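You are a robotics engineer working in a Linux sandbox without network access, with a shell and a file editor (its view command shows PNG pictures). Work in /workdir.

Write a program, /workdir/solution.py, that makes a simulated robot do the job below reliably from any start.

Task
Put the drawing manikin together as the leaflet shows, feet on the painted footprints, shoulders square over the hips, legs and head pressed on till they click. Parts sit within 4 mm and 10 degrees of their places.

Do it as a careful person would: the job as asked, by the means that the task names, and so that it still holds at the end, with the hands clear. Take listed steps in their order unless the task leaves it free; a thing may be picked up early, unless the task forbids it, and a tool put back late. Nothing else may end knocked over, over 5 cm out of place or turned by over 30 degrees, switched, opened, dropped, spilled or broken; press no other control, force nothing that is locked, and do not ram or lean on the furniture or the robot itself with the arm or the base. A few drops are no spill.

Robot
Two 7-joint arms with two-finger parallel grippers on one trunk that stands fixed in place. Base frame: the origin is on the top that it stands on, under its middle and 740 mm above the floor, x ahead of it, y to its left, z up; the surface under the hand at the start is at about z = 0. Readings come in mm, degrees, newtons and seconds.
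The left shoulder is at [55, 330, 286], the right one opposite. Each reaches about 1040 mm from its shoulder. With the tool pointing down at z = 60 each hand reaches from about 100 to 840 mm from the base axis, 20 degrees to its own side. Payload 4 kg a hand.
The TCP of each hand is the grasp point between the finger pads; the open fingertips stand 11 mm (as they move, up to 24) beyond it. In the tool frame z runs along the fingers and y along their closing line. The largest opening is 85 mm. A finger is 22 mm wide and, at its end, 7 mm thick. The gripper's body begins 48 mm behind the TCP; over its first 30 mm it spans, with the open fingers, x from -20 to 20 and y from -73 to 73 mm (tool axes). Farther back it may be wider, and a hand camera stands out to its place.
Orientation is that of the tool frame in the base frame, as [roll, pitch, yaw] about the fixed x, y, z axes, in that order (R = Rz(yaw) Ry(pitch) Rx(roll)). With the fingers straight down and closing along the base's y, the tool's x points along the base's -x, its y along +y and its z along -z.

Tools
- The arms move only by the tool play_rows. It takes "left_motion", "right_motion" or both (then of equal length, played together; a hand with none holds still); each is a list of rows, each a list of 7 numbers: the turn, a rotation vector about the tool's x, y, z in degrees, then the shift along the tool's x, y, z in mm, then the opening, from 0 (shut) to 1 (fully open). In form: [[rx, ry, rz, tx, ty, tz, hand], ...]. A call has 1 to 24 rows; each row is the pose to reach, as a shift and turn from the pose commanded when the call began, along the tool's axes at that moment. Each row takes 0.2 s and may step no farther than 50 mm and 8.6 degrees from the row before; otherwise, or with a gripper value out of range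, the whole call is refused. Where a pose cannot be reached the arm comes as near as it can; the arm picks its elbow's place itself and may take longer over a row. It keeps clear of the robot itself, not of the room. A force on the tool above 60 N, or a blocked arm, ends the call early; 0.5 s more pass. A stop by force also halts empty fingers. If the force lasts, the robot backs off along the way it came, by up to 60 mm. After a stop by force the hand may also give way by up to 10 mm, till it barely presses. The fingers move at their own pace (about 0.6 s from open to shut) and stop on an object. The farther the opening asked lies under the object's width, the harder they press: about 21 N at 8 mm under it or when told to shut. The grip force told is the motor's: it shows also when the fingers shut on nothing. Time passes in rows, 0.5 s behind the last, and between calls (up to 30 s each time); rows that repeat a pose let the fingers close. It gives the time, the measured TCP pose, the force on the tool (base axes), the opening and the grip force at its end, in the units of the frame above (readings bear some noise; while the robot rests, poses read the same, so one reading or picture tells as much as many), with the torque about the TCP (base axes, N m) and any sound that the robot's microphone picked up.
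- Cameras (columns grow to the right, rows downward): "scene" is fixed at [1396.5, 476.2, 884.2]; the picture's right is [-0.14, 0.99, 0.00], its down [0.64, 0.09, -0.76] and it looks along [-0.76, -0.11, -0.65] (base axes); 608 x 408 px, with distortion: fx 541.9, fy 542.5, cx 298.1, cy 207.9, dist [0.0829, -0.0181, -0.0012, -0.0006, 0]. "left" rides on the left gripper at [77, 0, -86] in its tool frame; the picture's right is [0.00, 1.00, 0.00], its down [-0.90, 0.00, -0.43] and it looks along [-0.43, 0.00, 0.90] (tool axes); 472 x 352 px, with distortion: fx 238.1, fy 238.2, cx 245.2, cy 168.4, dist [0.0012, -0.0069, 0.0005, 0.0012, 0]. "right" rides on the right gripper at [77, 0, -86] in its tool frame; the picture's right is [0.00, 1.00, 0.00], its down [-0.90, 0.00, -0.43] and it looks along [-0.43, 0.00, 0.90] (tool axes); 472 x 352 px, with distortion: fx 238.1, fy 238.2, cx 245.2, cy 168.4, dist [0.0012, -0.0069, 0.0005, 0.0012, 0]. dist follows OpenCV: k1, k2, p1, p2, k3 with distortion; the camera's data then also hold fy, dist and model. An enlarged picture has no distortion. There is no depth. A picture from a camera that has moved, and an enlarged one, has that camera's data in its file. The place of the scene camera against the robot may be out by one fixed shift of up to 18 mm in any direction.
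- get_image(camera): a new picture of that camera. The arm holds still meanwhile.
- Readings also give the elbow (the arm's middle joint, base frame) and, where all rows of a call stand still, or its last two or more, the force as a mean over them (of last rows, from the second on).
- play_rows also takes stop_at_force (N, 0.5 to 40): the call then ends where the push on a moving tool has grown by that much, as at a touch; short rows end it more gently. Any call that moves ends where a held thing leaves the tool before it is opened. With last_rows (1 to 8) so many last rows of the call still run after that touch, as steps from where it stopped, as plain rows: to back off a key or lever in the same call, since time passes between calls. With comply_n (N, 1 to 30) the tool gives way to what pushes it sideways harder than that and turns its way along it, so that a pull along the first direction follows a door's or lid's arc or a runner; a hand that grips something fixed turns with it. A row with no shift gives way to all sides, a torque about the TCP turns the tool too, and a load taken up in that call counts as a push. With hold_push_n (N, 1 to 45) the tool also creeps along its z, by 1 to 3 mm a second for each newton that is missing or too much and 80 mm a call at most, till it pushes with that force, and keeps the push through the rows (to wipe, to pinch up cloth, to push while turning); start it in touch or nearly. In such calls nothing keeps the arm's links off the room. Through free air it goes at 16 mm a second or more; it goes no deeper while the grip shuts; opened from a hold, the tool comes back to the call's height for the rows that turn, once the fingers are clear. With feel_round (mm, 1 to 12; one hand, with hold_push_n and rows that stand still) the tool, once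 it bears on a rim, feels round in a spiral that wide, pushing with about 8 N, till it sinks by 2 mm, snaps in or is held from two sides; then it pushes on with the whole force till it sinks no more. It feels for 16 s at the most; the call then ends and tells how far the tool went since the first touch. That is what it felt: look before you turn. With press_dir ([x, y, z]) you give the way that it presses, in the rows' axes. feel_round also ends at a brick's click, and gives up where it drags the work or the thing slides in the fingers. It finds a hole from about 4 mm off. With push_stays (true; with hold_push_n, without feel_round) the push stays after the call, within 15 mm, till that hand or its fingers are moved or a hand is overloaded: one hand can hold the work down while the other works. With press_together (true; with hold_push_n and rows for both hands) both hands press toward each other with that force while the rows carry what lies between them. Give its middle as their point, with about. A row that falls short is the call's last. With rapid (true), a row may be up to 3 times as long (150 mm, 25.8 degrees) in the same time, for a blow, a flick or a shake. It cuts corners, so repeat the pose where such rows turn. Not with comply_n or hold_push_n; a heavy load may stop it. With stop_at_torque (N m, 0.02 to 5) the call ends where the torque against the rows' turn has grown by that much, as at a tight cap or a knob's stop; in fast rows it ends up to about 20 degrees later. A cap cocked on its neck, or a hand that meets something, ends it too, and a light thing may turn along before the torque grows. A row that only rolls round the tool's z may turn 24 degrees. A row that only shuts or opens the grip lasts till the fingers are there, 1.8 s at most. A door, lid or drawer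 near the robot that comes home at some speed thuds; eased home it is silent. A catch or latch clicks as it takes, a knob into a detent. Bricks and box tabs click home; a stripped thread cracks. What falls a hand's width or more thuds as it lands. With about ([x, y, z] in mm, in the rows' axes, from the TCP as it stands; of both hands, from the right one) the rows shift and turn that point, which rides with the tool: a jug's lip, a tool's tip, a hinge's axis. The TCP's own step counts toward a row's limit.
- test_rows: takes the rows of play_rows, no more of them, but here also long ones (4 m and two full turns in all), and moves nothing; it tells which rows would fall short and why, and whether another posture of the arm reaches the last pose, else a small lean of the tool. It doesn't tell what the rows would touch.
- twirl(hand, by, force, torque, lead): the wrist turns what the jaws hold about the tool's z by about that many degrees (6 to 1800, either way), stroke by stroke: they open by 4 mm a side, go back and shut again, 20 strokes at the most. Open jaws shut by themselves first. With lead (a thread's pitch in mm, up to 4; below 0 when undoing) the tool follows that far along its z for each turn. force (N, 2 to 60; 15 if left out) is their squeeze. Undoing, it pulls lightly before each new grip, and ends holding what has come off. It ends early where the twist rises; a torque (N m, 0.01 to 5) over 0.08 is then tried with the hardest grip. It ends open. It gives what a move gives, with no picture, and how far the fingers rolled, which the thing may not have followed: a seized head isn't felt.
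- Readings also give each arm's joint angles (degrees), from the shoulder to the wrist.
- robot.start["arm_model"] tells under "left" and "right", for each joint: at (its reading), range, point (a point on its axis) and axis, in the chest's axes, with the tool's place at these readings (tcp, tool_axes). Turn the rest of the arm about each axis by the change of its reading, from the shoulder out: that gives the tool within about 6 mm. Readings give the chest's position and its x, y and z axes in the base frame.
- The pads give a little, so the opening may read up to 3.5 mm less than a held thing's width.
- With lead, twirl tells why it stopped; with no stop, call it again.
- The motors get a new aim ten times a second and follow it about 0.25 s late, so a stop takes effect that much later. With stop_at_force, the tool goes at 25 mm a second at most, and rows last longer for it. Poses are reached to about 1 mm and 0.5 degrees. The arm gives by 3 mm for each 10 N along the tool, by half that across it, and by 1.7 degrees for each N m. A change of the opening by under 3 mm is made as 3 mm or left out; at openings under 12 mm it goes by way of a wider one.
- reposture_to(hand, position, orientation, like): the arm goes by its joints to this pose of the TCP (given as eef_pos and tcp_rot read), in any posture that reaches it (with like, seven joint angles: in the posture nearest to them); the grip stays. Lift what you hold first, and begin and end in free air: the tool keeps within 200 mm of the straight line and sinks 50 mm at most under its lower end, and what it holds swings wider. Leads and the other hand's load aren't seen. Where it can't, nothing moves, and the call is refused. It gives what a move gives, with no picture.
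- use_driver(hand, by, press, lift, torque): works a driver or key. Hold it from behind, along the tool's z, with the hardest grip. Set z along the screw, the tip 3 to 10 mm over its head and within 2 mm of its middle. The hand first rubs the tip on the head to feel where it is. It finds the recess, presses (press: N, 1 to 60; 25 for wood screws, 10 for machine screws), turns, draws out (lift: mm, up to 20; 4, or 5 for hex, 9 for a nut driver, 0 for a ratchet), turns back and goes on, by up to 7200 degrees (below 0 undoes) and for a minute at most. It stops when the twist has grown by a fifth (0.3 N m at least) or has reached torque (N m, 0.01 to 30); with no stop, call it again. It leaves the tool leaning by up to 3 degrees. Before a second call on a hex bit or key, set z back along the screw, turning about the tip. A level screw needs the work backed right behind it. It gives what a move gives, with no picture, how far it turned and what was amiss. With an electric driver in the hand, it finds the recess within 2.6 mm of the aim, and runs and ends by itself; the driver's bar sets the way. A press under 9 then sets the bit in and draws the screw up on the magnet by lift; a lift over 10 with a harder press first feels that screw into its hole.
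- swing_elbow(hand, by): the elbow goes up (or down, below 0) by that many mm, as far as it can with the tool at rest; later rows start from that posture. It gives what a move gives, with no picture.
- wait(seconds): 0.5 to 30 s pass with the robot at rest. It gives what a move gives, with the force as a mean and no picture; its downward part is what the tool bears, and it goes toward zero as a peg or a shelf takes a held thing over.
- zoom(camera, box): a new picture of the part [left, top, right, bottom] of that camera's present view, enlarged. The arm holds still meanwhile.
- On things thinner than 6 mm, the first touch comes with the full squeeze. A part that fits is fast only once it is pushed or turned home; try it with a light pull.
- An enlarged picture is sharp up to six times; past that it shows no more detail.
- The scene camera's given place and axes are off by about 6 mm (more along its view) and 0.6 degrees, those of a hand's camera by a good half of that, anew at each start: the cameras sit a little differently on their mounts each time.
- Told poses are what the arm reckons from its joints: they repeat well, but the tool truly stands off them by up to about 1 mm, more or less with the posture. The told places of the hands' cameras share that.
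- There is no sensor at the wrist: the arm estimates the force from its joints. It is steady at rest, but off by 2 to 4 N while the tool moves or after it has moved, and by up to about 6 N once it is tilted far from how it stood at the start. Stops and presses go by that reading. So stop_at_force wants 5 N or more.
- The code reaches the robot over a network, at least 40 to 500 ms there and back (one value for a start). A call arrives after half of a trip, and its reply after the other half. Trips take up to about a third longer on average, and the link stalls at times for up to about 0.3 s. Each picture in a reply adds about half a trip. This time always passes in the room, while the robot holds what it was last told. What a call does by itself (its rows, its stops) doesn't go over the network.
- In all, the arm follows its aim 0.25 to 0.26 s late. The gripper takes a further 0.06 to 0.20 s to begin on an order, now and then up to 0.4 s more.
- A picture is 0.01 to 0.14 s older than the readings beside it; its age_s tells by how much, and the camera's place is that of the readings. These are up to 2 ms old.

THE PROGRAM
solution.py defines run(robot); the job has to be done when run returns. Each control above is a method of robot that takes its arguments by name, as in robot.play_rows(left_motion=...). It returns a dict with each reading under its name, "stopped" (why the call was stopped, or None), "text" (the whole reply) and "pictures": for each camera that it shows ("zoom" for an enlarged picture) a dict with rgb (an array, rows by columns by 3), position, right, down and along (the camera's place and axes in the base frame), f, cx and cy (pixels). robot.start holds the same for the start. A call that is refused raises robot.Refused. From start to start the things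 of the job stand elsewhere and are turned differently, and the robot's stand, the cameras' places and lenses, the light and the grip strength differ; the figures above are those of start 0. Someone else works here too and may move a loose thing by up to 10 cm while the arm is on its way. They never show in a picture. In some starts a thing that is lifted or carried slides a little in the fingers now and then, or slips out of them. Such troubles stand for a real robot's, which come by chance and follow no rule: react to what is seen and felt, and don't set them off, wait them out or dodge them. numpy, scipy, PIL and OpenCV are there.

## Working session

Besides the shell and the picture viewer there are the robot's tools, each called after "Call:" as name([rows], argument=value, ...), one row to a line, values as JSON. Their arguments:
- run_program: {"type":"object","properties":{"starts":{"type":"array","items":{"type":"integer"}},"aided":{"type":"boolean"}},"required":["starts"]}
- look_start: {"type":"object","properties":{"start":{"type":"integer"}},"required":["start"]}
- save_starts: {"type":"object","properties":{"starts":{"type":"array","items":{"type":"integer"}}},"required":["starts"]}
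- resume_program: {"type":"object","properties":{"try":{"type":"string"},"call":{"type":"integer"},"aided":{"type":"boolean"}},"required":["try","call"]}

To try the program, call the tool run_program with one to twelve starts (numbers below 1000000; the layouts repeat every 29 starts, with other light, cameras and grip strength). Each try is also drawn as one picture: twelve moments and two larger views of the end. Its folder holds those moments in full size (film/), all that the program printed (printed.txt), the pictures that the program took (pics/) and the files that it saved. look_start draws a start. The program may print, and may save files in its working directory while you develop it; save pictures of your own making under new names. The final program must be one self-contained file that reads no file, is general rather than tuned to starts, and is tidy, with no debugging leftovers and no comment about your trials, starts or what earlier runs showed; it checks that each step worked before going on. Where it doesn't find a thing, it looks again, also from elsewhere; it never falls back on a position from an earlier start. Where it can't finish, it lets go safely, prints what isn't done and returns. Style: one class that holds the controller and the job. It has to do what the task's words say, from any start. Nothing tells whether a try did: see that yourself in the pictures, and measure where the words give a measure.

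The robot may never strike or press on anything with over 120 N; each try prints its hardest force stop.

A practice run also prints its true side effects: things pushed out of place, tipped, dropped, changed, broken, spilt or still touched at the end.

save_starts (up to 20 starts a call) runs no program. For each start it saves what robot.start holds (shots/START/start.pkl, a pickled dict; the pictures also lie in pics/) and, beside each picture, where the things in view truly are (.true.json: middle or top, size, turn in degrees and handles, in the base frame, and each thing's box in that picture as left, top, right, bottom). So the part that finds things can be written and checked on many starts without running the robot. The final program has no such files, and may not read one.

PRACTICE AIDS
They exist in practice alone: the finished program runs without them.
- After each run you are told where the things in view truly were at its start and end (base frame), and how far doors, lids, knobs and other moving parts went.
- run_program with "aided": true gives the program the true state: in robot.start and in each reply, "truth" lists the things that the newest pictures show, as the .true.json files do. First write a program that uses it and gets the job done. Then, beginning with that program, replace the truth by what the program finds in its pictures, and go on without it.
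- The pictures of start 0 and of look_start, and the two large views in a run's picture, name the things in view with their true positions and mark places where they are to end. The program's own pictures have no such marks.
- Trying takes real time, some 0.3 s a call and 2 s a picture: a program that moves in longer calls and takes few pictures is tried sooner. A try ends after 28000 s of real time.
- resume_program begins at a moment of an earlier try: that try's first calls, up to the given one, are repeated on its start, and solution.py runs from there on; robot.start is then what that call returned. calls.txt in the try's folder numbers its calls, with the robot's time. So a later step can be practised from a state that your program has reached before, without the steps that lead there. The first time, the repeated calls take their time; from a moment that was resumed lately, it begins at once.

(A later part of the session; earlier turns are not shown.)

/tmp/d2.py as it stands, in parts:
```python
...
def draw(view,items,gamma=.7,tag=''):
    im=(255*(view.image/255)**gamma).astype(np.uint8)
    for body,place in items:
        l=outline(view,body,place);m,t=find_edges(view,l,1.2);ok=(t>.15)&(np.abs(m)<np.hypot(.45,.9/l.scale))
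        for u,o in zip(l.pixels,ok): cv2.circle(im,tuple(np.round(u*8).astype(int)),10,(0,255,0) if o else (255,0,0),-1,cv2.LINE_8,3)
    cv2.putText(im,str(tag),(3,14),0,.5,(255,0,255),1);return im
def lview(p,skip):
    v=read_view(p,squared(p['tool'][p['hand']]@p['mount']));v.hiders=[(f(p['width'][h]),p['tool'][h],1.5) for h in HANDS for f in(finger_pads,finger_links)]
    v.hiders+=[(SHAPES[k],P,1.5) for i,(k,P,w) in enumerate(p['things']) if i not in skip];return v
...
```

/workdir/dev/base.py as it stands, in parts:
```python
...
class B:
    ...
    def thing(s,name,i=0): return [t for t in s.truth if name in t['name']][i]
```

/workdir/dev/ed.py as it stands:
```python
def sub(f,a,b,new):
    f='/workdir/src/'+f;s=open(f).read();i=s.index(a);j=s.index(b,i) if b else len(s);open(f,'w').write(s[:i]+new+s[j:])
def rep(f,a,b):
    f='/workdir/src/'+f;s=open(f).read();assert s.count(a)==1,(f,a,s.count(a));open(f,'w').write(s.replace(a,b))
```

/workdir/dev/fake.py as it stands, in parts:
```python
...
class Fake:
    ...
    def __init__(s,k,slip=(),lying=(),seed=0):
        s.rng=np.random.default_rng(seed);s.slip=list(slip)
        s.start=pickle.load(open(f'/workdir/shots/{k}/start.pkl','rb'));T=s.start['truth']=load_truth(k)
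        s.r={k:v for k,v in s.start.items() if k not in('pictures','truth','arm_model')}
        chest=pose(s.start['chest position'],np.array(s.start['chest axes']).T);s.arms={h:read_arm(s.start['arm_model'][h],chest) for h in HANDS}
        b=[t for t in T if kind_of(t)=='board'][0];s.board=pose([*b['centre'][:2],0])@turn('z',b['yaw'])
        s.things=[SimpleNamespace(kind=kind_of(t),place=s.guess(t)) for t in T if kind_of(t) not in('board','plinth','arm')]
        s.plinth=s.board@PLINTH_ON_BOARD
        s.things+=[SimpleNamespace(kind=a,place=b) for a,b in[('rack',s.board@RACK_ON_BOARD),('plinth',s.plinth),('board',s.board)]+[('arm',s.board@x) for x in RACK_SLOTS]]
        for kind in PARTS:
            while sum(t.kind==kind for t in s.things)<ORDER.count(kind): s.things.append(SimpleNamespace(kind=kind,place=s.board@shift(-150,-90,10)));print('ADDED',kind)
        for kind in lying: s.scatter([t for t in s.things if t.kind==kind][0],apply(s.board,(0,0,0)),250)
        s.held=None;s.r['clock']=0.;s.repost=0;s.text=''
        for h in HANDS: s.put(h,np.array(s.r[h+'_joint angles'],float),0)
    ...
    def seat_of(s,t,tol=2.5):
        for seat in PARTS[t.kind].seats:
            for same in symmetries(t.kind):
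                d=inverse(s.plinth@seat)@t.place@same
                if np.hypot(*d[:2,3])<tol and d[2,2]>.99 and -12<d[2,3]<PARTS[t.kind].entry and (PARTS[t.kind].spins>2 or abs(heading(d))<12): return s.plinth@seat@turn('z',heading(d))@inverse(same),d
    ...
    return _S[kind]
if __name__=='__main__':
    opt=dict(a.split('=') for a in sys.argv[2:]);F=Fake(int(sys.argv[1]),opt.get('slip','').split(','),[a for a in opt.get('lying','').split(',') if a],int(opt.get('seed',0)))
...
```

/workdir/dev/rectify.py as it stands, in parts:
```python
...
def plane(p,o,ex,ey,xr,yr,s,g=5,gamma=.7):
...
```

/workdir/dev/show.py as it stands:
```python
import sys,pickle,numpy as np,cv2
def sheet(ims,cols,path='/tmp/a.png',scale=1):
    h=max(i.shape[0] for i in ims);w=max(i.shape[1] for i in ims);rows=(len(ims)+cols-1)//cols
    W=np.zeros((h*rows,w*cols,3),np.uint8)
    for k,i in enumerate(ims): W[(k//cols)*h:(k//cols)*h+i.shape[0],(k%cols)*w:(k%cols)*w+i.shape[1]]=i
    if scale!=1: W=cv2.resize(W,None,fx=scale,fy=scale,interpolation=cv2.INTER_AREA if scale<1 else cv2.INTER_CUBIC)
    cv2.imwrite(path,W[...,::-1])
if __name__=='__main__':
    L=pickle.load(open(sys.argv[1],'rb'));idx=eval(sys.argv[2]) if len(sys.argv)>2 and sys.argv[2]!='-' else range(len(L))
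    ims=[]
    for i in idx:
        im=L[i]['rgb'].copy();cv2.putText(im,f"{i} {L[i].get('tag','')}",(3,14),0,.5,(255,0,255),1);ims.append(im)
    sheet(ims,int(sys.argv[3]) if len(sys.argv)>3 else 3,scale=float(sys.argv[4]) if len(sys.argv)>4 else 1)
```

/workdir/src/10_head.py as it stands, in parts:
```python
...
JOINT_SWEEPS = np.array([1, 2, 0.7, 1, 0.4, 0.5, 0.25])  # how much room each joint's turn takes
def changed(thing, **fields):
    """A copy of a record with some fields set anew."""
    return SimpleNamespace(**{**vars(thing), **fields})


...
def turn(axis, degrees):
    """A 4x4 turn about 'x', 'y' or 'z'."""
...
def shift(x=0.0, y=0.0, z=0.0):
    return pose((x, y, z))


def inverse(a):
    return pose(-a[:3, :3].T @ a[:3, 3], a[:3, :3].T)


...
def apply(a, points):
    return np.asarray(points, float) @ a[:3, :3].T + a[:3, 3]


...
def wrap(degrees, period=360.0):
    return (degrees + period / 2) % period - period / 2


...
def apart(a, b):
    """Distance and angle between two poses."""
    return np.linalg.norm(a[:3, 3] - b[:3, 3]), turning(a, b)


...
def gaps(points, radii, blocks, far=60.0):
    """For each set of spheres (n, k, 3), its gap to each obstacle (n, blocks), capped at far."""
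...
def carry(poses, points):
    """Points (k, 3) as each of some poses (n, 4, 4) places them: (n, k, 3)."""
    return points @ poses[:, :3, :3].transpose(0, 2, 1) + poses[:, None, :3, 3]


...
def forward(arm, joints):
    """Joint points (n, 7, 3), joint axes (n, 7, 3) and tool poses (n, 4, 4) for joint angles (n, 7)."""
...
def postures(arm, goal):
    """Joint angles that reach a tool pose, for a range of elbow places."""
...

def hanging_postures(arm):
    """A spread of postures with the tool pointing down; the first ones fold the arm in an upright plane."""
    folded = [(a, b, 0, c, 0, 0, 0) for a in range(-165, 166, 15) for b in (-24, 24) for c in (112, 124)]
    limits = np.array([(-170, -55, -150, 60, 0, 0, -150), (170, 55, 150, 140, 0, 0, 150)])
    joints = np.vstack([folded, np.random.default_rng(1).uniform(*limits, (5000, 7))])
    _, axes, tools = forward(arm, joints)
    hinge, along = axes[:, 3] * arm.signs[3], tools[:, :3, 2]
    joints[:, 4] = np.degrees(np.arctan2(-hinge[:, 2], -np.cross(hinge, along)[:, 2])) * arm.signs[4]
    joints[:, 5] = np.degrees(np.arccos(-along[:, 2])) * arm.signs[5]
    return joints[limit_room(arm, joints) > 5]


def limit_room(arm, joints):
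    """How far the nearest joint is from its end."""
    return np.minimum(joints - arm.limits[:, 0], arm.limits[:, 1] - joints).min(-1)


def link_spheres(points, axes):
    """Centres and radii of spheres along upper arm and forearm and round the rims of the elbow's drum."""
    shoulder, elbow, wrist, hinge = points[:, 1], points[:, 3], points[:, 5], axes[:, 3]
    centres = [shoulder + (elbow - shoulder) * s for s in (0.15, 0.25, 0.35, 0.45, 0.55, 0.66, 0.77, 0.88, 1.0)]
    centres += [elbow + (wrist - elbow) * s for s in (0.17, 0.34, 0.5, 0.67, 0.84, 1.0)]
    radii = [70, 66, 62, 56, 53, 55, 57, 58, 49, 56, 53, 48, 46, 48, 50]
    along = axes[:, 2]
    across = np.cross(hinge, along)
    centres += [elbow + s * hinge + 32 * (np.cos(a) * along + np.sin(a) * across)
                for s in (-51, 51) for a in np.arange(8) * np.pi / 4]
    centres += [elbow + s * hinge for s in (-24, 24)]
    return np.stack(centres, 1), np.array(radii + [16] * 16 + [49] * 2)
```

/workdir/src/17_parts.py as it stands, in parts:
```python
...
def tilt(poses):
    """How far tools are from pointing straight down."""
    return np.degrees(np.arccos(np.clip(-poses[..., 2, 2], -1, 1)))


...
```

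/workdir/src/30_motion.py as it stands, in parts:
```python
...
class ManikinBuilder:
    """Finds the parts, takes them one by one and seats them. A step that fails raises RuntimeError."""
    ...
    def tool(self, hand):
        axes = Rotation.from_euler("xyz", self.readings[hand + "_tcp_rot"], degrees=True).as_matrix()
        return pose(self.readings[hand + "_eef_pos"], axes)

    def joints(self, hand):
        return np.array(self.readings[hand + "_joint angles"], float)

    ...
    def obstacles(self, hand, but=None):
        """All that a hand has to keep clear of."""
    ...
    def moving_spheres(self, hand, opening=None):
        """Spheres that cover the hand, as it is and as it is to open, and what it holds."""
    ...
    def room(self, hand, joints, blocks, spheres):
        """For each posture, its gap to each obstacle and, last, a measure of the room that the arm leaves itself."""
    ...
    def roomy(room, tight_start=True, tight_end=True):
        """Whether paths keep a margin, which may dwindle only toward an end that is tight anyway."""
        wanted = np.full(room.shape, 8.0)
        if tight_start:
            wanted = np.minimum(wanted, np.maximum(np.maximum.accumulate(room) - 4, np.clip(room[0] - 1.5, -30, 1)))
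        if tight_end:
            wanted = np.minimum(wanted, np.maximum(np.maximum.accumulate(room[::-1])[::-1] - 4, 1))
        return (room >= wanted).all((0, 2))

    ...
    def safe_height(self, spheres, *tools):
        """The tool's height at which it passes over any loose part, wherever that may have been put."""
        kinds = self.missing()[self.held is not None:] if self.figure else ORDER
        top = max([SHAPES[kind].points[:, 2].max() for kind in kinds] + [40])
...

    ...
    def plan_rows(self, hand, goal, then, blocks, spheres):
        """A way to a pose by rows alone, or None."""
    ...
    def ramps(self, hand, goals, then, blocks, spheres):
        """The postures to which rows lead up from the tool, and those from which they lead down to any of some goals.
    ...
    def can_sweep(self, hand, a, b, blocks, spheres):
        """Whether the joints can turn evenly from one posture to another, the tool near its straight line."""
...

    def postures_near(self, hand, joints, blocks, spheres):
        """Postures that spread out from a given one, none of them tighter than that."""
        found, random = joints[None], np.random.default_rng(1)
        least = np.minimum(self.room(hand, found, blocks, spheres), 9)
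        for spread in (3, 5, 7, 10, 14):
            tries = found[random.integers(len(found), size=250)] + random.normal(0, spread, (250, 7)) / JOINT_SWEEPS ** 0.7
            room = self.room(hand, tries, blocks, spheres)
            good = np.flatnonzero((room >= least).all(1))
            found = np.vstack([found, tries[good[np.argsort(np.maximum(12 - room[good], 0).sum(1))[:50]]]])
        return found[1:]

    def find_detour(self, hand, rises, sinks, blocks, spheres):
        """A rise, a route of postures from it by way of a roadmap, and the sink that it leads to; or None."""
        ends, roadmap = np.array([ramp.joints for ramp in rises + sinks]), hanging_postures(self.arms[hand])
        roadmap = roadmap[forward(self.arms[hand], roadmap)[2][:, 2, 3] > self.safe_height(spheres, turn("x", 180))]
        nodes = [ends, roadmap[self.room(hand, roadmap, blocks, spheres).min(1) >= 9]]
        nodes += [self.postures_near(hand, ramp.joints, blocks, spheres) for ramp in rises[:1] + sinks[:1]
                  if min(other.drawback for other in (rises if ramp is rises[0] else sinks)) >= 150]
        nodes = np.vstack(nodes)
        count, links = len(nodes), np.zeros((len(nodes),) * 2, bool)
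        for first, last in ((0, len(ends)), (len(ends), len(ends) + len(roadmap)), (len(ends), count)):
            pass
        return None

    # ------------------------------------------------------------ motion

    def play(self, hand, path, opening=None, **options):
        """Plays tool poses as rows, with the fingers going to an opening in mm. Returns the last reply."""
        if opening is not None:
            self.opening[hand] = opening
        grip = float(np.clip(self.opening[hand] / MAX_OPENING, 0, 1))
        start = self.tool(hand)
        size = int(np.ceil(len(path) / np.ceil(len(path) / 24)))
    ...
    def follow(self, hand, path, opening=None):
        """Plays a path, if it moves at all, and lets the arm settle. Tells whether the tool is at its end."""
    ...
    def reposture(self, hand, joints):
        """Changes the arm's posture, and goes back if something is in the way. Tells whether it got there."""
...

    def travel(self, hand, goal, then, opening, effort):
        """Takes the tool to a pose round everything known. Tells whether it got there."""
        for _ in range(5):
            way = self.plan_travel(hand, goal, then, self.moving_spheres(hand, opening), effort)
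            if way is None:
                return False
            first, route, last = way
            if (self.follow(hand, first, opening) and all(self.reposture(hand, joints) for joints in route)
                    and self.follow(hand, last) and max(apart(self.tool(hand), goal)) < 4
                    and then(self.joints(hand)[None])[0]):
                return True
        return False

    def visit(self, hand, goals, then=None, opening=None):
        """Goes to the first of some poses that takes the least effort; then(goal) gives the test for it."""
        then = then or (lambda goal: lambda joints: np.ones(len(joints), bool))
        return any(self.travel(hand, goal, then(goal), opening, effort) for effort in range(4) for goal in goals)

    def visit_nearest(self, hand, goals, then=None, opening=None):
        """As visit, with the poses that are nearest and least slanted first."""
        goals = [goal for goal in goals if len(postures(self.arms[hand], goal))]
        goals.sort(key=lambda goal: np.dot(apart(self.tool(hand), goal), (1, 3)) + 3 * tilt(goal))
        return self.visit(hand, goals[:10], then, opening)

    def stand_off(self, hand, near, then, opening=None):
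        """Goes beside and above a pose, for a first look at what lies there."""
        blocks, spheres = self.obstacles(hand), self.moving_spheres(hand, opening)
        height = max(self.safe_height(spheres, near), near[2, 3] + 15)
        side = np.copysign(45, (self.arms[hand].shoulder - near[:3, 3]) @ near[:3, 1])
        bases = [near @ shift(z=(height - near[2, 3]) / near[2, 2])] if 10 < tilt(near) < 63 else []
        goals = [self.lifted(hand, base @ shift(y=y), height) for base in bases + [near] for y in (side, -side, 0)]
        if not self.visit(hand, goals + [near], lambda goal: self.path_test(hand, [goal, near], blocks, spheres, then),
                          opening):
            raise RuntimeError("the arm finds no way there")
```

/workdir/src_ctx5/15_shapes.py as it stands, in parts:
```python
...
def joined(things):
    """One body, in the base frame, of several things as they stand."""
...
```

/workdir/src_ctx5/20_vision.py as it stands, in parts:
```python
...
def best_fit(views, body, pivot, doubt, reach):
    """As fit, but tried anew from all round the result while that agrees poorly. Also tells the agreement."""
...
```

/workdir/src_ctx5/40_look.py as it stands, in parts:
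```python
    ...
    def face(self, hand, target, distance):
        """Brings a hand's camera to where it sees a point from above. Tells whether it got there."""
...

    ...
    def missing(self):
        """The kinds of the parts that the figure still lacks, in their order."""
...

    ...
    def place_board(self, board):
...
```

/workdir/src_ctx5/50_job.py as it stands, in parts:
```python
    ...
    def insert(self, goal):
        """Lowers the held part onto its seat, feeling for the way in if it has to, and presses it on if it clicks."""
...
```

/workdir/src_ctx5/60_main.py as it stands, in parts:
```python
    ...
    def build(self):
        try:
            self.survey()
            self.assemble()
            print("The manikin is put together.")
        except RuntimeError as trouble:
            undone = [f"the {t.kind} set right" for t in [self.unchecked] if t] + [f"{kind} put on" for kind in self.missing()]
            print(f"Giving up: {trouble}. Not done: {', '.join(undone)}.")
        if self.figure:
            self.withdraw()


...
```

```bash
cd /workdir/dev; python3 - <<'EOF'
from ed import *
M='30_motion.py'
sub(M,"    def find_detour","    # ------------------------------------------------------------ motion",'''    def roadmap(self, hand, rises, sinks, blocks, spheres):
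        """Postures, those of the rises and sinks first, and pairs of them that are near each other, with costs."""
        arm, ends = self.arms[hand], np.array([ramp.joints for ramp in rises + sinks])
        wide = hanging_postures(arm)
        wide = wide[self.room(hand, wide, blocks, spheres).min(1) >= 9]
        close = [self.postures_near(hand, ramp.joints, blocks, spheres) for ramp in (rises[0], sinks[0])]
        nodes = np.vstack([ends, wide, *close])
        weighted, pairs = nodes * JOINT_SWEEPS, []
        for count in (len(wide), len(nodes) - len(ends)):
            nearest = len(ends) + KDTree(weighted[len(ends):][:count]).query(weighted, 24)[1]
            pairs.append(np.column_stack([np.arange(nearest.size) // 24, nearest.ravel()]))
        pairs = np.unique(np.vstack(pairs + [pair[:, ::-1] for pair in pairs]), axis=0)
        pairs = pairs[(pairs[:, 1] >= len(rises)) & ((pairs[:, 0] < len(rises)) | (pairs[:, 0] >= len(ends)))]
        low = forward(arm, nodes)[2][:, 2, 3] < self.safe_height(spheres, turn("x", 180))
        costs = 15 + np.linalg.norm(weighted[pairs[:, 0]] - weighted[pairs[:, 1]], axis=1) + 60 * low[pairs[:, 1]]
        return nodes, pairs, costs

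    def find_detour(self, hand, rises, sinks, blocks, spheres):
        """A way from one of some rises through the roadmap to one of some sinks, or None."""
        nodes, pairs, costs = self.roadmap(hand, rises, sinks, blocks, spheres)
        origin, sound = len(nodes), set()
        pairs = np.vstack([pairs, [(origin, i) for i in range(len(rises))]])
        costs = np.r_[costs, [rise.drawback for rise in rises]]
        for _ in range(400):
            graph = csr_matrix((costs, pairs.T), shape=(origin + 1,) * 2)
            total, before = dijkstra(graph, indices=origin, return_predecessors=True)
            total = total[len(rises):][:len(sinks)] + [sink.drawback for sink in sinks]
            if total.min() > 1e6:
                break
            route = [len(rises) + total.argmin()]
            while route[0] >= len(rises):
                route.insert(0, before[route[0]])
            for i, j in set(zip(route, route[1:])) - sound:
                if self.can_sweep(hand, nodes[i], nodes[j], blocks, spheres):
                    sound.add((i, j))
                else:
                    costs[(pairs[:, 0] == i) & (pairs[:, 1] == j)] = 2e6
            if sound.issuperset(zip(route, route[1:])):
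                return rises[route[0]].rows, self.straighten(hand, nodes[route], blocks, spheres), sinks[total.argmin()].rows
        return None

    def straighten(self, hand, route, blocks, spheres):
        """A route of postures without needless stops or wrist turns; its start is left out."""
        even = route.copy()
        even[:, 6] = np.linspace(route[0, 6], route[-1, 6], len(route))
        if all(self.can_sweep(hand, a, b, blocks, spheres) for a, b in zip(even, even[1:])):
            route = even
        kept = [0]
        while kept[-1] < len(route) - 1:
            kept.append(next(j for j in range(len(route) - 1, kept[-1], -1) if j == kept[-1] + 1
                             or self.can_sweep(hand, route[kept[-1]], route[j], blocks, spheres)))
        return list(route[kept[1:]])

    def plan_travel(self, hand, goals, then, spheres):
        """A way to one of some poses, as rows, postures and rows again, that leaves the arm fit for what follows.

        then(goal)(joints) tells for postures at a goal whether the next moves can be made from them."""
        blocks, feasible = self.obstacles(hand), []
        for goal in goals:
            ends = postures(self.arms[hand], goal) if len(feasible) < 7 else []
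            if len(ends) and (then(goal)(ends) & (self.room(hand, ends, blocks, spheres).min(1) > 1)).any():
                feasible.append(goal)
                way = self.plan_rows(hand, goal, then(goal), blocks, spheres)
                if way is not None:
                    return way
        rises, sinks = self.ramps(hand, feasible[:4], then, blocks, spheres) if feasible else ([], [])
        sinks.sort(key=lambda sink: sink.drawback)
        pairs = [(rise.drawback + sink.drawback + np.abs(rise.joints - sink.joints).max(), rise, sink)
                 for rise in rises for sink in sinks]
        spheres = spheres + (0, 0, 0, SWING)
        for _, rise, sink in sorted(pairs, key=lambda pair: pair[0])[:30]:
            if self.can_sweep(hand, rise.joints, sink.joints, blocks, spheres):
                return rise.rows, [sink.joints], sink.rows
        return self.find_detour(hand, rises, sinks, blocks, spheres) if sinks else None

''')
sub(M,"    def travel(self","    def stand_off",'''    def visit(self, hand, goals, then=None, opening=None):
        """Takes the tool round everything known to one of some poses, the first ones by preference.

        Tells whether it got there; then(goal) gives the test that the posture there has to pass."""
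        then = then or (lambda goal: lambda joints: np.ones(len(joints), bool))
        for _ in range(6):
            way = self.plan_travel(hand, goals, then, self.moving_spheres(hand, opening))
            if way is None:
                return False
            first, route, last = way
            goal = (first + last)[-1]
            if (self.follow(hand, first, opening) and all(self.reposture(hand, joints) for joints in route)
                    and self.follow(hand, last) and max(apart(self.tool(hand), goal)) < 4
                    and then(goal)(self.joints(hand)[None])[0]):
                return True
        return False

    def visit_nearest(self, hand, goals, then=None, opening=None):
        """As visit, with the poses that are nearest and least slanted first."""
        goals = sorted(goals, key=lambda goal: np.dot(apart(self.tool(hand), goal), (1, 3)) + 3 * tilt(goal))
        return self.visit(hand, goals, then, opening)

''')
EOF
sed -i "s/read_arm(s.start\['arm_model'\]\[h\],chest) for h in HANDS}/read_arm(s.start['arm_model'][h],chest,s.r[h+'_joint angles']) for h in HANDS}/" fake.py
cat > blind.py <<'EOF'
"""planner regression: the job on the fake robot, without vision"""
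from fake import *
class Blind(Logged):
    quiet=True
    def look(s,*a,**k): return None
    def calibrate(s,h): pass
    def find_workplace(s):
        F=s.robot;s.place_board(F.board);s.near,s.far=HANDS if F.board[1,3]>0 else HANDS[::-1]
        s.loose=[changed(t) for t in F.things if t.kind not in('board','plinth')]
        assert s.face(s.far,apply(s.board,(np.sign(apply(inverse(s.board),s.arms[s.far].shoulder)[0])*170,0,10)),400)
    def scan(s,hand,target=None):
        if target is None and s.figure[1:]+s.failed_aims: s.loose=[changed(t) for t in s.robot.things if t.kind not in('board','plinth') and not(t.kind in PARTS and s.robot.seat_of(t))]
    def search(s,kinds):
        if getattr(s,'tour',0):
            end=np.sign(apply(inverse(s.board),s.arms[s.near].shoulder)[0]);print('TOUR',[int(s.face(s.near,p,400)) for p in apply(s.board,STATIONS*(end,1,1))]);s.tour=0
        s.scan(s.near)
    def measure(s,*a,**k): return np.eye(4),1.
    def has_dropped_on(s,k): return False
    def choose_grip(s,thing,goals):
        g=ManikinBuilder.choose_grip(s,thing,goals)
        if g is None or (g.cost>90 and not s.__dict__.get('dup')==(thing.kind,len(s.figure))): s.dup=(thing.kind,len(s.figure));print('grip',thing.kind,g and (round(g.cost),round(float(tilt(thing.place@g.tool)))),end='; ')
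        return g
    def plan_travel(s,*a):
        t0=time.time();w=super().plan_travel(*a);dt=time.time()-t0
        if w is None or dt>8: print('plan',sys._getframe(2).f_code.co_name,s.missing()[:1],w and len(w[1]),round(dt),end='; ')
        return w
if __name__=='__main__':
    opt=dict(a.split('=') for a in sys.argv[2:])
    for k in eval(sys.argv[1]):
        print('--',k,end=' ');F=Fake(k,opt.get('slip','').split(','),[a for a in opt.get('lying','').split(',') if a],int(opt.get('seed',0)))
        b=Blind(F);b.tour=int(opt.get('tour',0));t0=time.time();b.build()
        print('END',F.r['clock'],'cpu',round(time.time()-t0),'rep',F.repost,'seated',sum(bool(F.seat_of(t)) for t in F.things if t.kind in PARTS),flush=True)
EOF
export OMP_NUM_THREADS=1; f() { grep -vE "^FAKE seated" | sed -E 's/FAKE seated.*//; s/The manikin is put together.//' | tr '\n' ' ' | sed 's/-- /\n/g' | cut -c1-330; echo; }
(timeout 550 python3 blind.py [121,1,134] tour=1 2>&1 | f) > /tmp/o1 & (timeout 550 python3 blind.py [3,4,0] tour=1 2>&1 | f) > /tmp/o2; wait; cat /tmp/o1 /tmp/o2
```

```text
121 plan visit_nearest ['leg'] None 3; plan visit_nearest ['leg'] None 3; plan visit_nearest ['leg'] None 4; plan visit_nearest ['leg'] None 3; plan visit_nearest ['leg'] None 3; plan visit_nearest ['leg'] None 3; plan visit_nearest ['leg'] None 3; plan visit_nearest ['leg'] None 3; plan visit_nearest ['leg'] None 3; plan visit_
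1 plan visit_nearest ['leg'] None 3; plan visit_nearest ['leg'] None 3; plan visit_nearest ['leg'] None 3; plan visit_nearest ['leg'] None 3; plan visit_nearest ['leg'] None 3; plan visit_nearest ['leg'] None 3; plan visit_nearest ['leg'] None 3; plan visit_nearest ['leg'] None 5; plan visit_nearest ['leg'] None 3; TOUR [1, 0, 0
134 TOUR [1, 1, 1, 1, 1, 1, 1, 1, 1, 1, 1] grip arm (103, 3);   END 339.4 cpu 55 rep 20 seated 9 


3 plan visit_nearest ['leg'] None 2; plan visit_nearest ['leg'] None 2; plan visit_nearest ['leg'] None 2; plan visit_nearest ['leg'] None 2; plan visit_nearest ['leg'] None 2; plan visit_nearest ['leg'] None 2; plan visit_nearest ['leg'] None 2; plan visit_nearest ['leg'] None 2; plan visit_nearest ['leg'] None 2; plan visit_ne
4 plan visit_nearest ['leg'] None 3; plan visit_nearest ['leg'] None 3; plan visit_nearest ['leg'] None 3; plan visit_nearest ['leg'] None 3; plan visit_nearest ['leg'] None 3; plan visit_nearest ['leg'] None 3; plan visit_nearest ['leg'] None 3; plan visit_nearest ['leg'] None 3; plan visit_nearest ['leg'] None 3; plan visit_ne
0 TOUR [1, 1, 1, 1, 1, 1, 1, 1, 1, 1, 1] grip hips (132, 30);  grip arm (117, 3);   END 356.1 cpu 50 rep 20 seated 9 
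```

```bash
cd /workdir/dev; export OMP_NUM_THREADS=1; cat > /tmp/p5.py <<'EOF'
import sys;sys.path.insert(0,'/workdir/dev')
from blind import *
for k in (121,3,1,4):
    F=Fake(k);b=Blind(F);b.find_workplace();h=b.near;B=inverse(b.board)
    bl=b.obstacles(h);sp=b.moving_spheres(h,85)+(0,0,0,SWING);now=b.joints(h)
    r=b.room(h,now[None],bl,sp)[0];print(k,now,[(int(i),round(r[i])) for i in np.argsort(r)[:5]],len(bl))
    N=b.postures_near(h,now,bl,sp);R=b.room(h,N,bl,sp);T=B@forward(b.arms[h],N)[2]
    print(len(N),'best min',R.min(1).max(),'sweepable',sum(b.can_sweep(h,now,q,bl,sp) for q in N[:50]),'range',N.min(0).round(),N.max(0).round(),T[:,:3,3].min(0),T[:,:3,3].max(0))
    W=hanging_postures(b.arms[h]);W=W[b.room(h,W,bl,sp).min(1)>=9];d=cdist(N*JOINT_SWEEPS,W*JOINT_SWEEPS);print(len(W),d.min(),W[np.argsort(d.min(0))[:3]].round())
    ok=[(i,j) for i in range(0,len(N),4) for j in np.argsort(d[i])[:3] if b.can_sweep(h,N[i],W[j],bl,sp)];print('links',len(ok))
EOF
timeout 500 python3 /tmp/p5.py 2>&1 | grep -v ADDED | cut -c1-300
```

```text
121 [  48.2  -26.2   99.5  110.9   28.2   67.3 -139.3] [(14, -22), (11, -16), (38, -11), (9, -10), (10, -4)] 57
17 best min 31.669597729530096 sweepable 1 range [  53.  -43.   63.   98.  -37.   33. -162.] [105. -26. 125. 132.  70. 110. -28.] [-199.9  -26.6  132.2] [134.2 424.3 430.2]
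82 14.788484203850533 [[ 105.  -35.  105.  121.   41.   57. -128.]
 [ 100.  -31.   79.   88.   30.   98. -126.]
 [ 129.  -34.  118.  130.   46.   43. -142.]]
links 9
3 [  40.8  -25.5   80.7   89.3 -154.6  -94.5   41.1] [(14, -30), (10, -17), (11, -11), (9, -6), (13, 33)] 57
117 best min 3.3948220393185693 sweepable 0 range [  25.  -31.   52.   87. -170. -111.  -18.] [  80.  -19.   94.  116. -124.  -31.   89.] [-108.9  196.4  307.7] [241.3 482.3 476.9]
69 107.76730836677068 [[110. -30. 138. 116.  29.  44.  69.]
 [ 91. -32.  79. 104.  31.  83.  16.]
 [ 90. -24.   0. 124.   0.  80.   0.]]
links 0
1 [  38.3  -26.    79.4   91.2 -154.3  -93.4   41.5] [(13, -19), (11, -17), (10, -10), (9, -10), (38, 7)] 57
20 best min 0.5291002011142609 sweepable 9 range [   5.  -26.   35.   93. -169. -105.   22.] [  44.  -21.   79.  119. -120.  -20.  143.] [-311.3  115.3  324.2] [ 43.8 467.6 517.7]
74 96.01111558816193 [[  0. -24.   0. 124.   0.  80.   0.]
 [-15. -24.   0. 124.   0.  80.   0.]
 [-30. -24.   0. 124.   0.  80.   0.]]
links 0
4 [  38.1  -23.6   86.9  101.2 -156.   -81.    44.5] [(11, -23), (10, -11), (9, -2), (13, -1), (38, 16)] 57
54 best min -2.720838033564746 sweepable 27 range [  31.  -25.   39.   91. -170. -110.  -78.] [  60.  -21.   94.  129. -124.  -58.  107.] [-300.   132.1  251.7] [ 53.6 470.5 455.7]
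40 108.22059677530567 [[  0. -24.   0. 124.   0.  80.   0.]
 [-15. -24.   0. 124.   0.  80.   0.]
 [-30. -24.   0. 124.   0.  80.   0.]]
links 0
```

```bash
cd /workdir/dev; python3 - <<'EOF'
from ed import *
M='30_motion.py';H='10_head.py'
sub(H,"def hanging_postures","def limit_room",'''def hanging_postures(arm):
    """A spread of postures with the tool pointing about down; the first ones fold the arm in an upright plane."""
    random, side = np.random.default_rng(1), np.sign(arm.limits[1].sum())
    folded = [(a, b * side, 0, c, 0, 0, 0) for a in range(-165, 166, 15) for b in (24, 28) for c in (112, 124)]
    others = random.uniform((-170, 10, -170, 40, 0, 0, -160), (170, 65, 170, 140, 0, 0, 160), (60000, 7))
    joints = np.vstack([folded, others * (1, side, 1, 1, 1, 1, 1)])
    _, axes, tools = forward(arm, joints)
    hinge, along = axes[:, 3] * arm.signs[3], tools[:, :3, 2]
    joints[:, 4] = np.degrees(np.arctan2(-hinge[:, 2], -np.cross(hinge, along)[:, 2])) * arm.signs[4]
    joints[:, 5] = np.degrees(np.arccos(-along[:, 2])) * arm.signs[5]
    flipped, leaning = joints[len(folded)::4], joints[len(folded)::3]
    flipped[:, 4:6] = wrap(flipped[:, 4:6] * (1, -1) + (180, 0))
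    leaning[:, 4:6] *= random.uniform(0, 1.2, (len(leaning), 2))
    return joints[limit_room(arm, joints) > 5]


''')
rep(M,"np.clip(room[0] - 1.5, -30, 1)","np.clip(room[0] - 1.5, -45, 1)")
sub(M,"    def postures_near","    def roadmap",'''    def postures_near(self, hand, joints, blocks, spheres):
        """Postures that spread out from a given one, step by step toward more room."""
        random, found = np.random.default_rng(1), [joints[None]]
        rooms = self.room(hand, found[0], blocks, spheres)
        for spread in np.geomspace(0.7, 9, 20):
            parents = random.integers(len(rooms), size=120)
            tries = found[-1][parents] + random.normal(0, spread, (120, 7)) / JOINT_SWEEPS ** 0.7
            room = self.room(hand, tries, blocks, spheres)
            good = (room >= np.minimum(rooms[parents] - 0.5, 9)).all(1)
            tries, room = np.vstack([found[-1], tries[good]]), np.vstack([rooms, room[good]])
            best = np.argsort(np.maximum(14 - room, 0).sum(1) + random.uniform(0, 3, len(room)))[:12]
            found.append(tries[best])
            rooms = room[best]
        return np.unique(np.vstack(found), axis=0)

''')
rep(M,'''        wide = wide[self.room(hand, wide, blocks, spheres).min(1) >= 9]
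''','''        points, _, tools = forward(arm, wide)
        marks = np.stack([points[:, 3], points[:, 5], tools[:, :3, 3]], 1)
        wide = wide[gaps(marks, np.array([65, 60, 45]), blocks, 1.0).min(1) > 0][:2500]
        wide = wide[self.room(hand, wide, blocks, spheres).min(1) >= 9]
''')
EOF
export OMP_NUM_THREADS=1; cat > /tmp/f.sh <<'EOF'
grep -vE "^FAKE seated" | sed -E 's/FAKE seated.*//; s/The manikin is put together.//' | tr '\n' ' ' | sed 's/-- /\n/g' | cut -c1-330; echo
EOF
sed -i 's/W=hanging_postures(b.arms\[h\]);/W=hanging_postures(b.arms[h])[:15000];/' /tmp/p5.py; timeout 500 python3 /tmp/p5.py 2>&1 | grep -v ADDED | cut -c1-300 | grep -v "^ "
(timeout 450 python3 blind.py [121,1] tour=1 2>&1 | bash /tmp/f.sh) > /tmp/o1 & (timeout 450 python3 blind.py [3,4] tour=1 2>&1 | bash /tmp/f.sh) > /tmp/o2; wait; cat /tmp/o1 /tmp/o2
```

```text
121 [  48.2  -26.2   99.5  110.9   28.2   67.3 -139.3] [(14, -22), (11, -16), (38, -11), (9, -10), (10, -4)] 57
39 best min 11.102471843384706 sweepable 22 range [  47.  -31.   62.   92.   11.   48. -163.] [ 90. -26. 104. 123.  62.  94. -62.] [-190.8   31.7  222. ] [  8.4 440.3 394.1]
709 25.483137564350955 [[  91.  -36.   98.   97.   37.   80. -103.]
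links 6
3 [  40.8  -25.5   80.7   89.3 -154.6  -94.5   41.1] [(14, -30), (10, -17), (11, -11), (9, -6), (13, 33)] 57
111 best min 9.500316501464795 sweepable 49 range [  36.  -32.   38.   88. -170. -108.  -42.] [  91.  -22.  106.  117. -115.  -56.   72.] [-112.6   11.7  281.4] [207.5 428.2 449.8]
559 16.50700032768974 [[  86.  -32.   88.   93. -148.  -88.   39.]
links 19
1 [  38.3  -26.    79.4   91.2 -154.3  -93.4   41.5] [(13, -19), (11, -17), (10, -10), (9, -10), (38, 7)] 57
49 best min -0.7757812882167627 sweepable 37 range [  23.  -26.   42.   91. -168. -107.  -21.] [  46.  -23.   81.  117. -144.  -66.   54.] [-203.5  228.9  329.5] [ 23.1 437.6 383.3]
714 65.24892839947871 [[ -14.  -27.   12.  123. -112.  -46. -134.]
links 3
4 [  38.1  -23.6   86.9  101.2 -156.   -81.    44.5] [(11, -23), (10, -11), (9, -2), (13, -1), (38, 16)] 57
104 best min 7.28818290097297 sweepable 35 range [  18.  -25.   21.   97. -169. -105.  -28.] [  53.  -20.   88.  128. -100.  -35.  112.] [-323.4   92.9  300.9] [ 11.9 433.2 558.5]
403 55.323688651046155 [[ -14.  -27.   12.  123. -112.  -46. -134.]
links 3

121 TOUR [1, 1, 1, 1, 1, 1, 1, 1, 1, 1, 1] grip hips (134, 30);   END 357.9 cpu 59 rep 25 seated 9 
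1 plan visit_nearest ['leg'] None 4; plan visit_nearest ['leg'] None 4; plan visit_nearest ['leg'] None 4; plan visit_nearest ['leg'] None 4; plan visit_nearest ['leg'] None 3; plan visit_nearest ['leg'] None 4; plan visit_nearest ['leg'] None 4; plan visit_nearest ['leg'] None 6; plan visit_nearest ['leg'] None 4; TOUR [1, 0, 0


3 TOUR [1, 1, 1, 1, 1, 1, 1, 1, 1, 1, 1] grip hips (97, 15);  grip ball (137, 0);  grip arm (118, 3);   END 465.2 cpu 74 rep 37 seated 9 
4 plan visit_nearest ['leg'] None 3; plan visit_nearest ['leg'] None 3; plan visit_nearest ['leg'] None 3; plan visit_nearest ['leg'] None 4; plan visit_nearest ['leg'] None 3; plan visit_nearest ['leg'] None 3; plan visit_nearest ['leg'] None 4; TOUR [0, 0, 1, 0, 1, 1, 1, 0, 1, 0, 0] grip leg (103, 0); plan stand_off ['leg'] No
```

```bash
cd /workdir/dev; export OMP_NUM_THREADS=1; cat > /tmp/p6.py <<'EOF'
import sys;sys.path.insert(0,'/workdir/dev')
from blind import *
class D(Blind):
    def find_detour(s,hand,rises,sinks,blocks,spheres):
        s.n=s.ok=0;w=super().find_detour(hand,rises,sinks,blocks,spheres)
        print('detour from',s.joints(hand).round(),len(rises),len(sinks),'to',sinks[0].joints.round(),'checks',s.n,s.ok,s.size,w and [q.round().astype(int).tolist() for q in w[1]]);return w
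    n=ok=0
    def roadmap(s,*a):
        r=super().roadmap(*a);s.size=len(r[0]);return r
    def can_sweep(s,*a):
        r=super().can_sweep(*a);s.n+=1;s.ok+=r;return r
for k in (1,4):
    F=Fake(k);b=D(F);b.find_workplace();h=b.near;B=inverse(b.board)
    b.visit_nearest(b.far,[shift(400,330,330)@turn('x',180)])
    for p in apply(b.board,STATIONS[[0,0,1,2]]): print(b.face(h,p,400),b.joints(h).round())
EOF
timeout 500 python3 /tmp/p6.py 2>&1 | grep -v ADDED | cut -c1-300
```

```text
detour from [  38.  -26.   79.   91. -154.  -93.   42.] 1 196 to [ -86.  -24.  -74.  108.  -23.   80. -163.] checks 409 64 1790 [[42, -25, 70, 99, -156, -93, 37], [44, -24, 0, 134, -165, -58, -50]]
True [  44.  -24.    0.  134. -165.  -58.  -50.]
True [  44.  -24.    0.  134. -165.  -58.  -50.]
detour from [  44.  -24.    0.  134. -165.  -58.  -50.] 4 160 to [ -44.  -36.  -53.  101.  -28.  101. -159.] checks 509 109 1898 None
plan visit_nearest ['leg'] None 3; False [  44.  -24.    0.  134. -165.  -58.  -50.]
detour from [  44.  -24.    0.  134. -165.  -58.  -50.] 4 237 to [-117.  -30.  -60.  102.  -41.   84. -120.] checks 507 107 1973 None
plan visit_nearest ['leg'] None 3; False [  44.  -24.    0.  134. -165.  -58.  -50.]
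detour from [  38.  -24.   87.  101. -156.  -81.   44.] 1 168 to [ -86.  -24.  -74.  108.  -23.   80. -163.] checks 492 90 1590 None
plan visit_nearest ['leg'] None 3; False [  38.  -24.   87.  101. -156.  -81.   44.]
detour from [  38.  -24.   87.  101. -156.  -81.   44.] 1 168 to [ -86.  -24.  -74.  108.  -23.   80. -163.] checks 492 90 1590 None
plan visit_nearest ['leg'] None 3; False [  38.  -24.   87.  101. -156.  -81.   44.]
detour from [  38.  -24.   87.  101. -156.  -81.   44.] 1 154 to [ -44.  -36.  -53.  101.  -28.  101. -159.] checks 474 71 1585 None
plan visit_nearest ['leg'] None 3; False [  38.  -24.   87.  101. -156.  -81.   44.]
True [  83.  -27.   96.  109. -164.  -56.   39.]
```

```bash
cd /workdir/dev; python3 - <<'EOF'
from ed import *
M='30_motion.py';H='10_head.py'
rep(M,'''        points, _, tools = forward(arm, wide)
        marks = np.stack([points[:, 3], points[:, 5], tools[:, :3, 3]], 1)
        wide = wide[gaps(marks, np.array([65, 60, 45]), blocks, 1.0).min(1) > 0][:2500]
''','''        wide = wide[rough_gap(arm, wide, blocks) > 5][:2500]
''')
rep(M,'''        low = forward(arm, nodes)''','''        clear = np.minimum(rough_gap(arm, nodes, blocks)[pairs].min(1) - 1, 0)
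        pairs = pairs[rough_gap(arm, nodes[pairs].mean(1), blocks) > clear]
        low = forward(arm, nodes)''')
rep(M,"for _ in range(400):","for _ in range(1000):")
rep(H,"def link_spheres",'''def rough_gap(arm, joints, blocks):
    """For each posture, the least gap between some obstacles and the elbow, the wrist or the hand's middle."""
    points, _, tools = forward(arm, joints)
    middles = np.stack([points[:, 3], points[:, 5], carry(tools, np.array([(20, 0, -110), (0, 0, -20)]))[:, 0],
                        tools[:, :3, 3]], 1)
    return gaps(middles, np.array([68, 62, 75, 40]), blocks, 10.0).min(1)


def link_spheres''')
rep(H,"carry(tools, np.array([(20, 0, -110), (0, 0, -20)]))[:, 0],\n                        tools[:, :3, 3]], 1)","tools[:, :3] @ (20, 0, -110, 1), tools[:, :3, 3]], 1)")
EOF
export OMP_NUM_THREADS=1; time timeout 500 python3 /tmp/p6.py 2>&1 | grep -v ADDED | cut -c1-400
```

```text
detour from [  38.  -26.   79.   91. -154.  -93.   42.] 1 196 to [ -86.  -24.  -74.  108.  -23.   80. -163.] checks 162 46 2053 [[38, -25, 78, 95, -159, -93, 39], [40, -24, 54, 102, -149, -90, -21], [-14, -27, 12, 123, -112, -46, -134], [-28, -27, 16, 122, 1, 8, -129], [6, -26, 11, 127, -6, 64, -144]]
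True [   6.  -25.   12.  134.   -6.   56. -142.]
True [   6.  -25.   12.  134.   -6.   56. -142.]
True [ -46.  -38.  -57.  112.  -32.   91. -156.]
True [-151.  -33. -109.   83.  -31.   86. -139.]
detour from [  38.  -24.   87.  101. -156.  -81.   44.] 1 168 to [ -86.  -24.  -74.  108.  -23.   80. -163.] checks 756 131 1808 [[33, -22, 64, 107, -166, -78, 31], [-14, -27, 12, 123, -112, -46, -134], [-28, -27, 16, 122, 1, 8, -129], [-39, -39, -26, 115, -21, 82, -165]]
True [ -40.  -39.  -33.  133.  -26.   65. -162.]
True [ -40.  -39.  -33.  133.  -26.   65. -162.]
True [ -39.  -31.  -60.  112.  -27.   85. -165.]
True [-111.  -13.  -79.  117.  -28.   52. -134.]
real	0m13.272s
user	0m13.046s
sys	0m0.207s
```

```bash
cd /workdir/dev; export OMP_NUM_THREADS=1; (nohup python3 blind.py "[1,4]+[k for k in range(2,29) if k not in(3,4)]" > /tmp/blind_all 2>&1 &) ; cat > /tmp/v1.py <<'EOF'
import sys;sys.path.insert(0,'/tmp')
from d2 import *
ims=[]
L=pickle.load(open('/workdir/runs/014_start134/log.pkl','rb'))
for n in (129,130,131):
    p=L[n];f=[i for i,t in enumerate(p['things']) if t[2]=='figure'][-1];k,P,_=p['things'][f];v=lview(p,[f]);ims.append(draw(v,[(SHAPES[k],P)],tag=n))
for n in (98,102):
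    p=L[n];P=p['board']@RACK_SLOTS[1];f=[i for i,t in enumerate(p['things']) if t[0]=='arm' and t[2]=='loose'];v=lview(p,f)
    if f: P=p['things'][f[0]][1]
    b=joined([SimpleNamespace(kind='arm',place=P)]);m,s=best_fit([v],b,P,(2.3,2.3,1,2,2,3),4);ims.append(draw(v,[(b,m)],tag=f'{n} {s:.2f}'))
L=pickle.load(open('/workdir/runs/014_start123/log.pkl','rb'))
p=L[93];v=lview(p,[]);ims.append(draw(v,[(SHAPES[k],P) for k,P in p['presumed']],tag=93))
L=pickle.load(open('/workdir/runs/013_start88/log.pkl','rb'))
for n,p in enumerate(L):
    if p['tag']=='find_workplace' and n>1: v=lview(p,range(99));ims.append(draw(v,[(SHAPES['board'],p['board'])],tag=n))
sheet(ims,3,scale=.9)
EOF
python3 /tmp/v1.py; cat ../runs/013_start88/printed.txt | head -12 | cut -c1-200
```

```text
  14.6 play l 9  [ 214.8 -137.7  303. ] q [ 56  28 -26  73  12  81  99] F [-1.   1.1 -0.3] w 85.2 0.1 
       fit find_workplace 4 ['board', 'plinth', 'rack', 'arm', 'arm'] [ 0.6  1.  -0. ] [0.  0.  0.3] 0.23
  17.4 play l 3  [153.6 -73.  302.1] q [ 57  17 -27  89   8  76  95] F [-2.   0.6 -0.5] w 85.2 0.0 
       fit find_workplace 7 ['board', 'plinth', 'rack', 'arm', 'arm'] [-0.2 -1.7  0. ] [-0.  -0.  -0.1] 0.25
  21.0 play l 5  [ 278.5 -203.1  300.6] q [ 58  41 -23  51  15  91 104] F [-1.9  1.2  1.4] w 85.2 0.0 
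       fit find_workplace 10 ['board', 'plinth', 'rack', 'arm', 'arm'] [-3.  -2.5 -0. ] [-0.  -0.  -0.3] 0.31
Traceback (most recent call last):
  File "solution.py", line 6, in run
```

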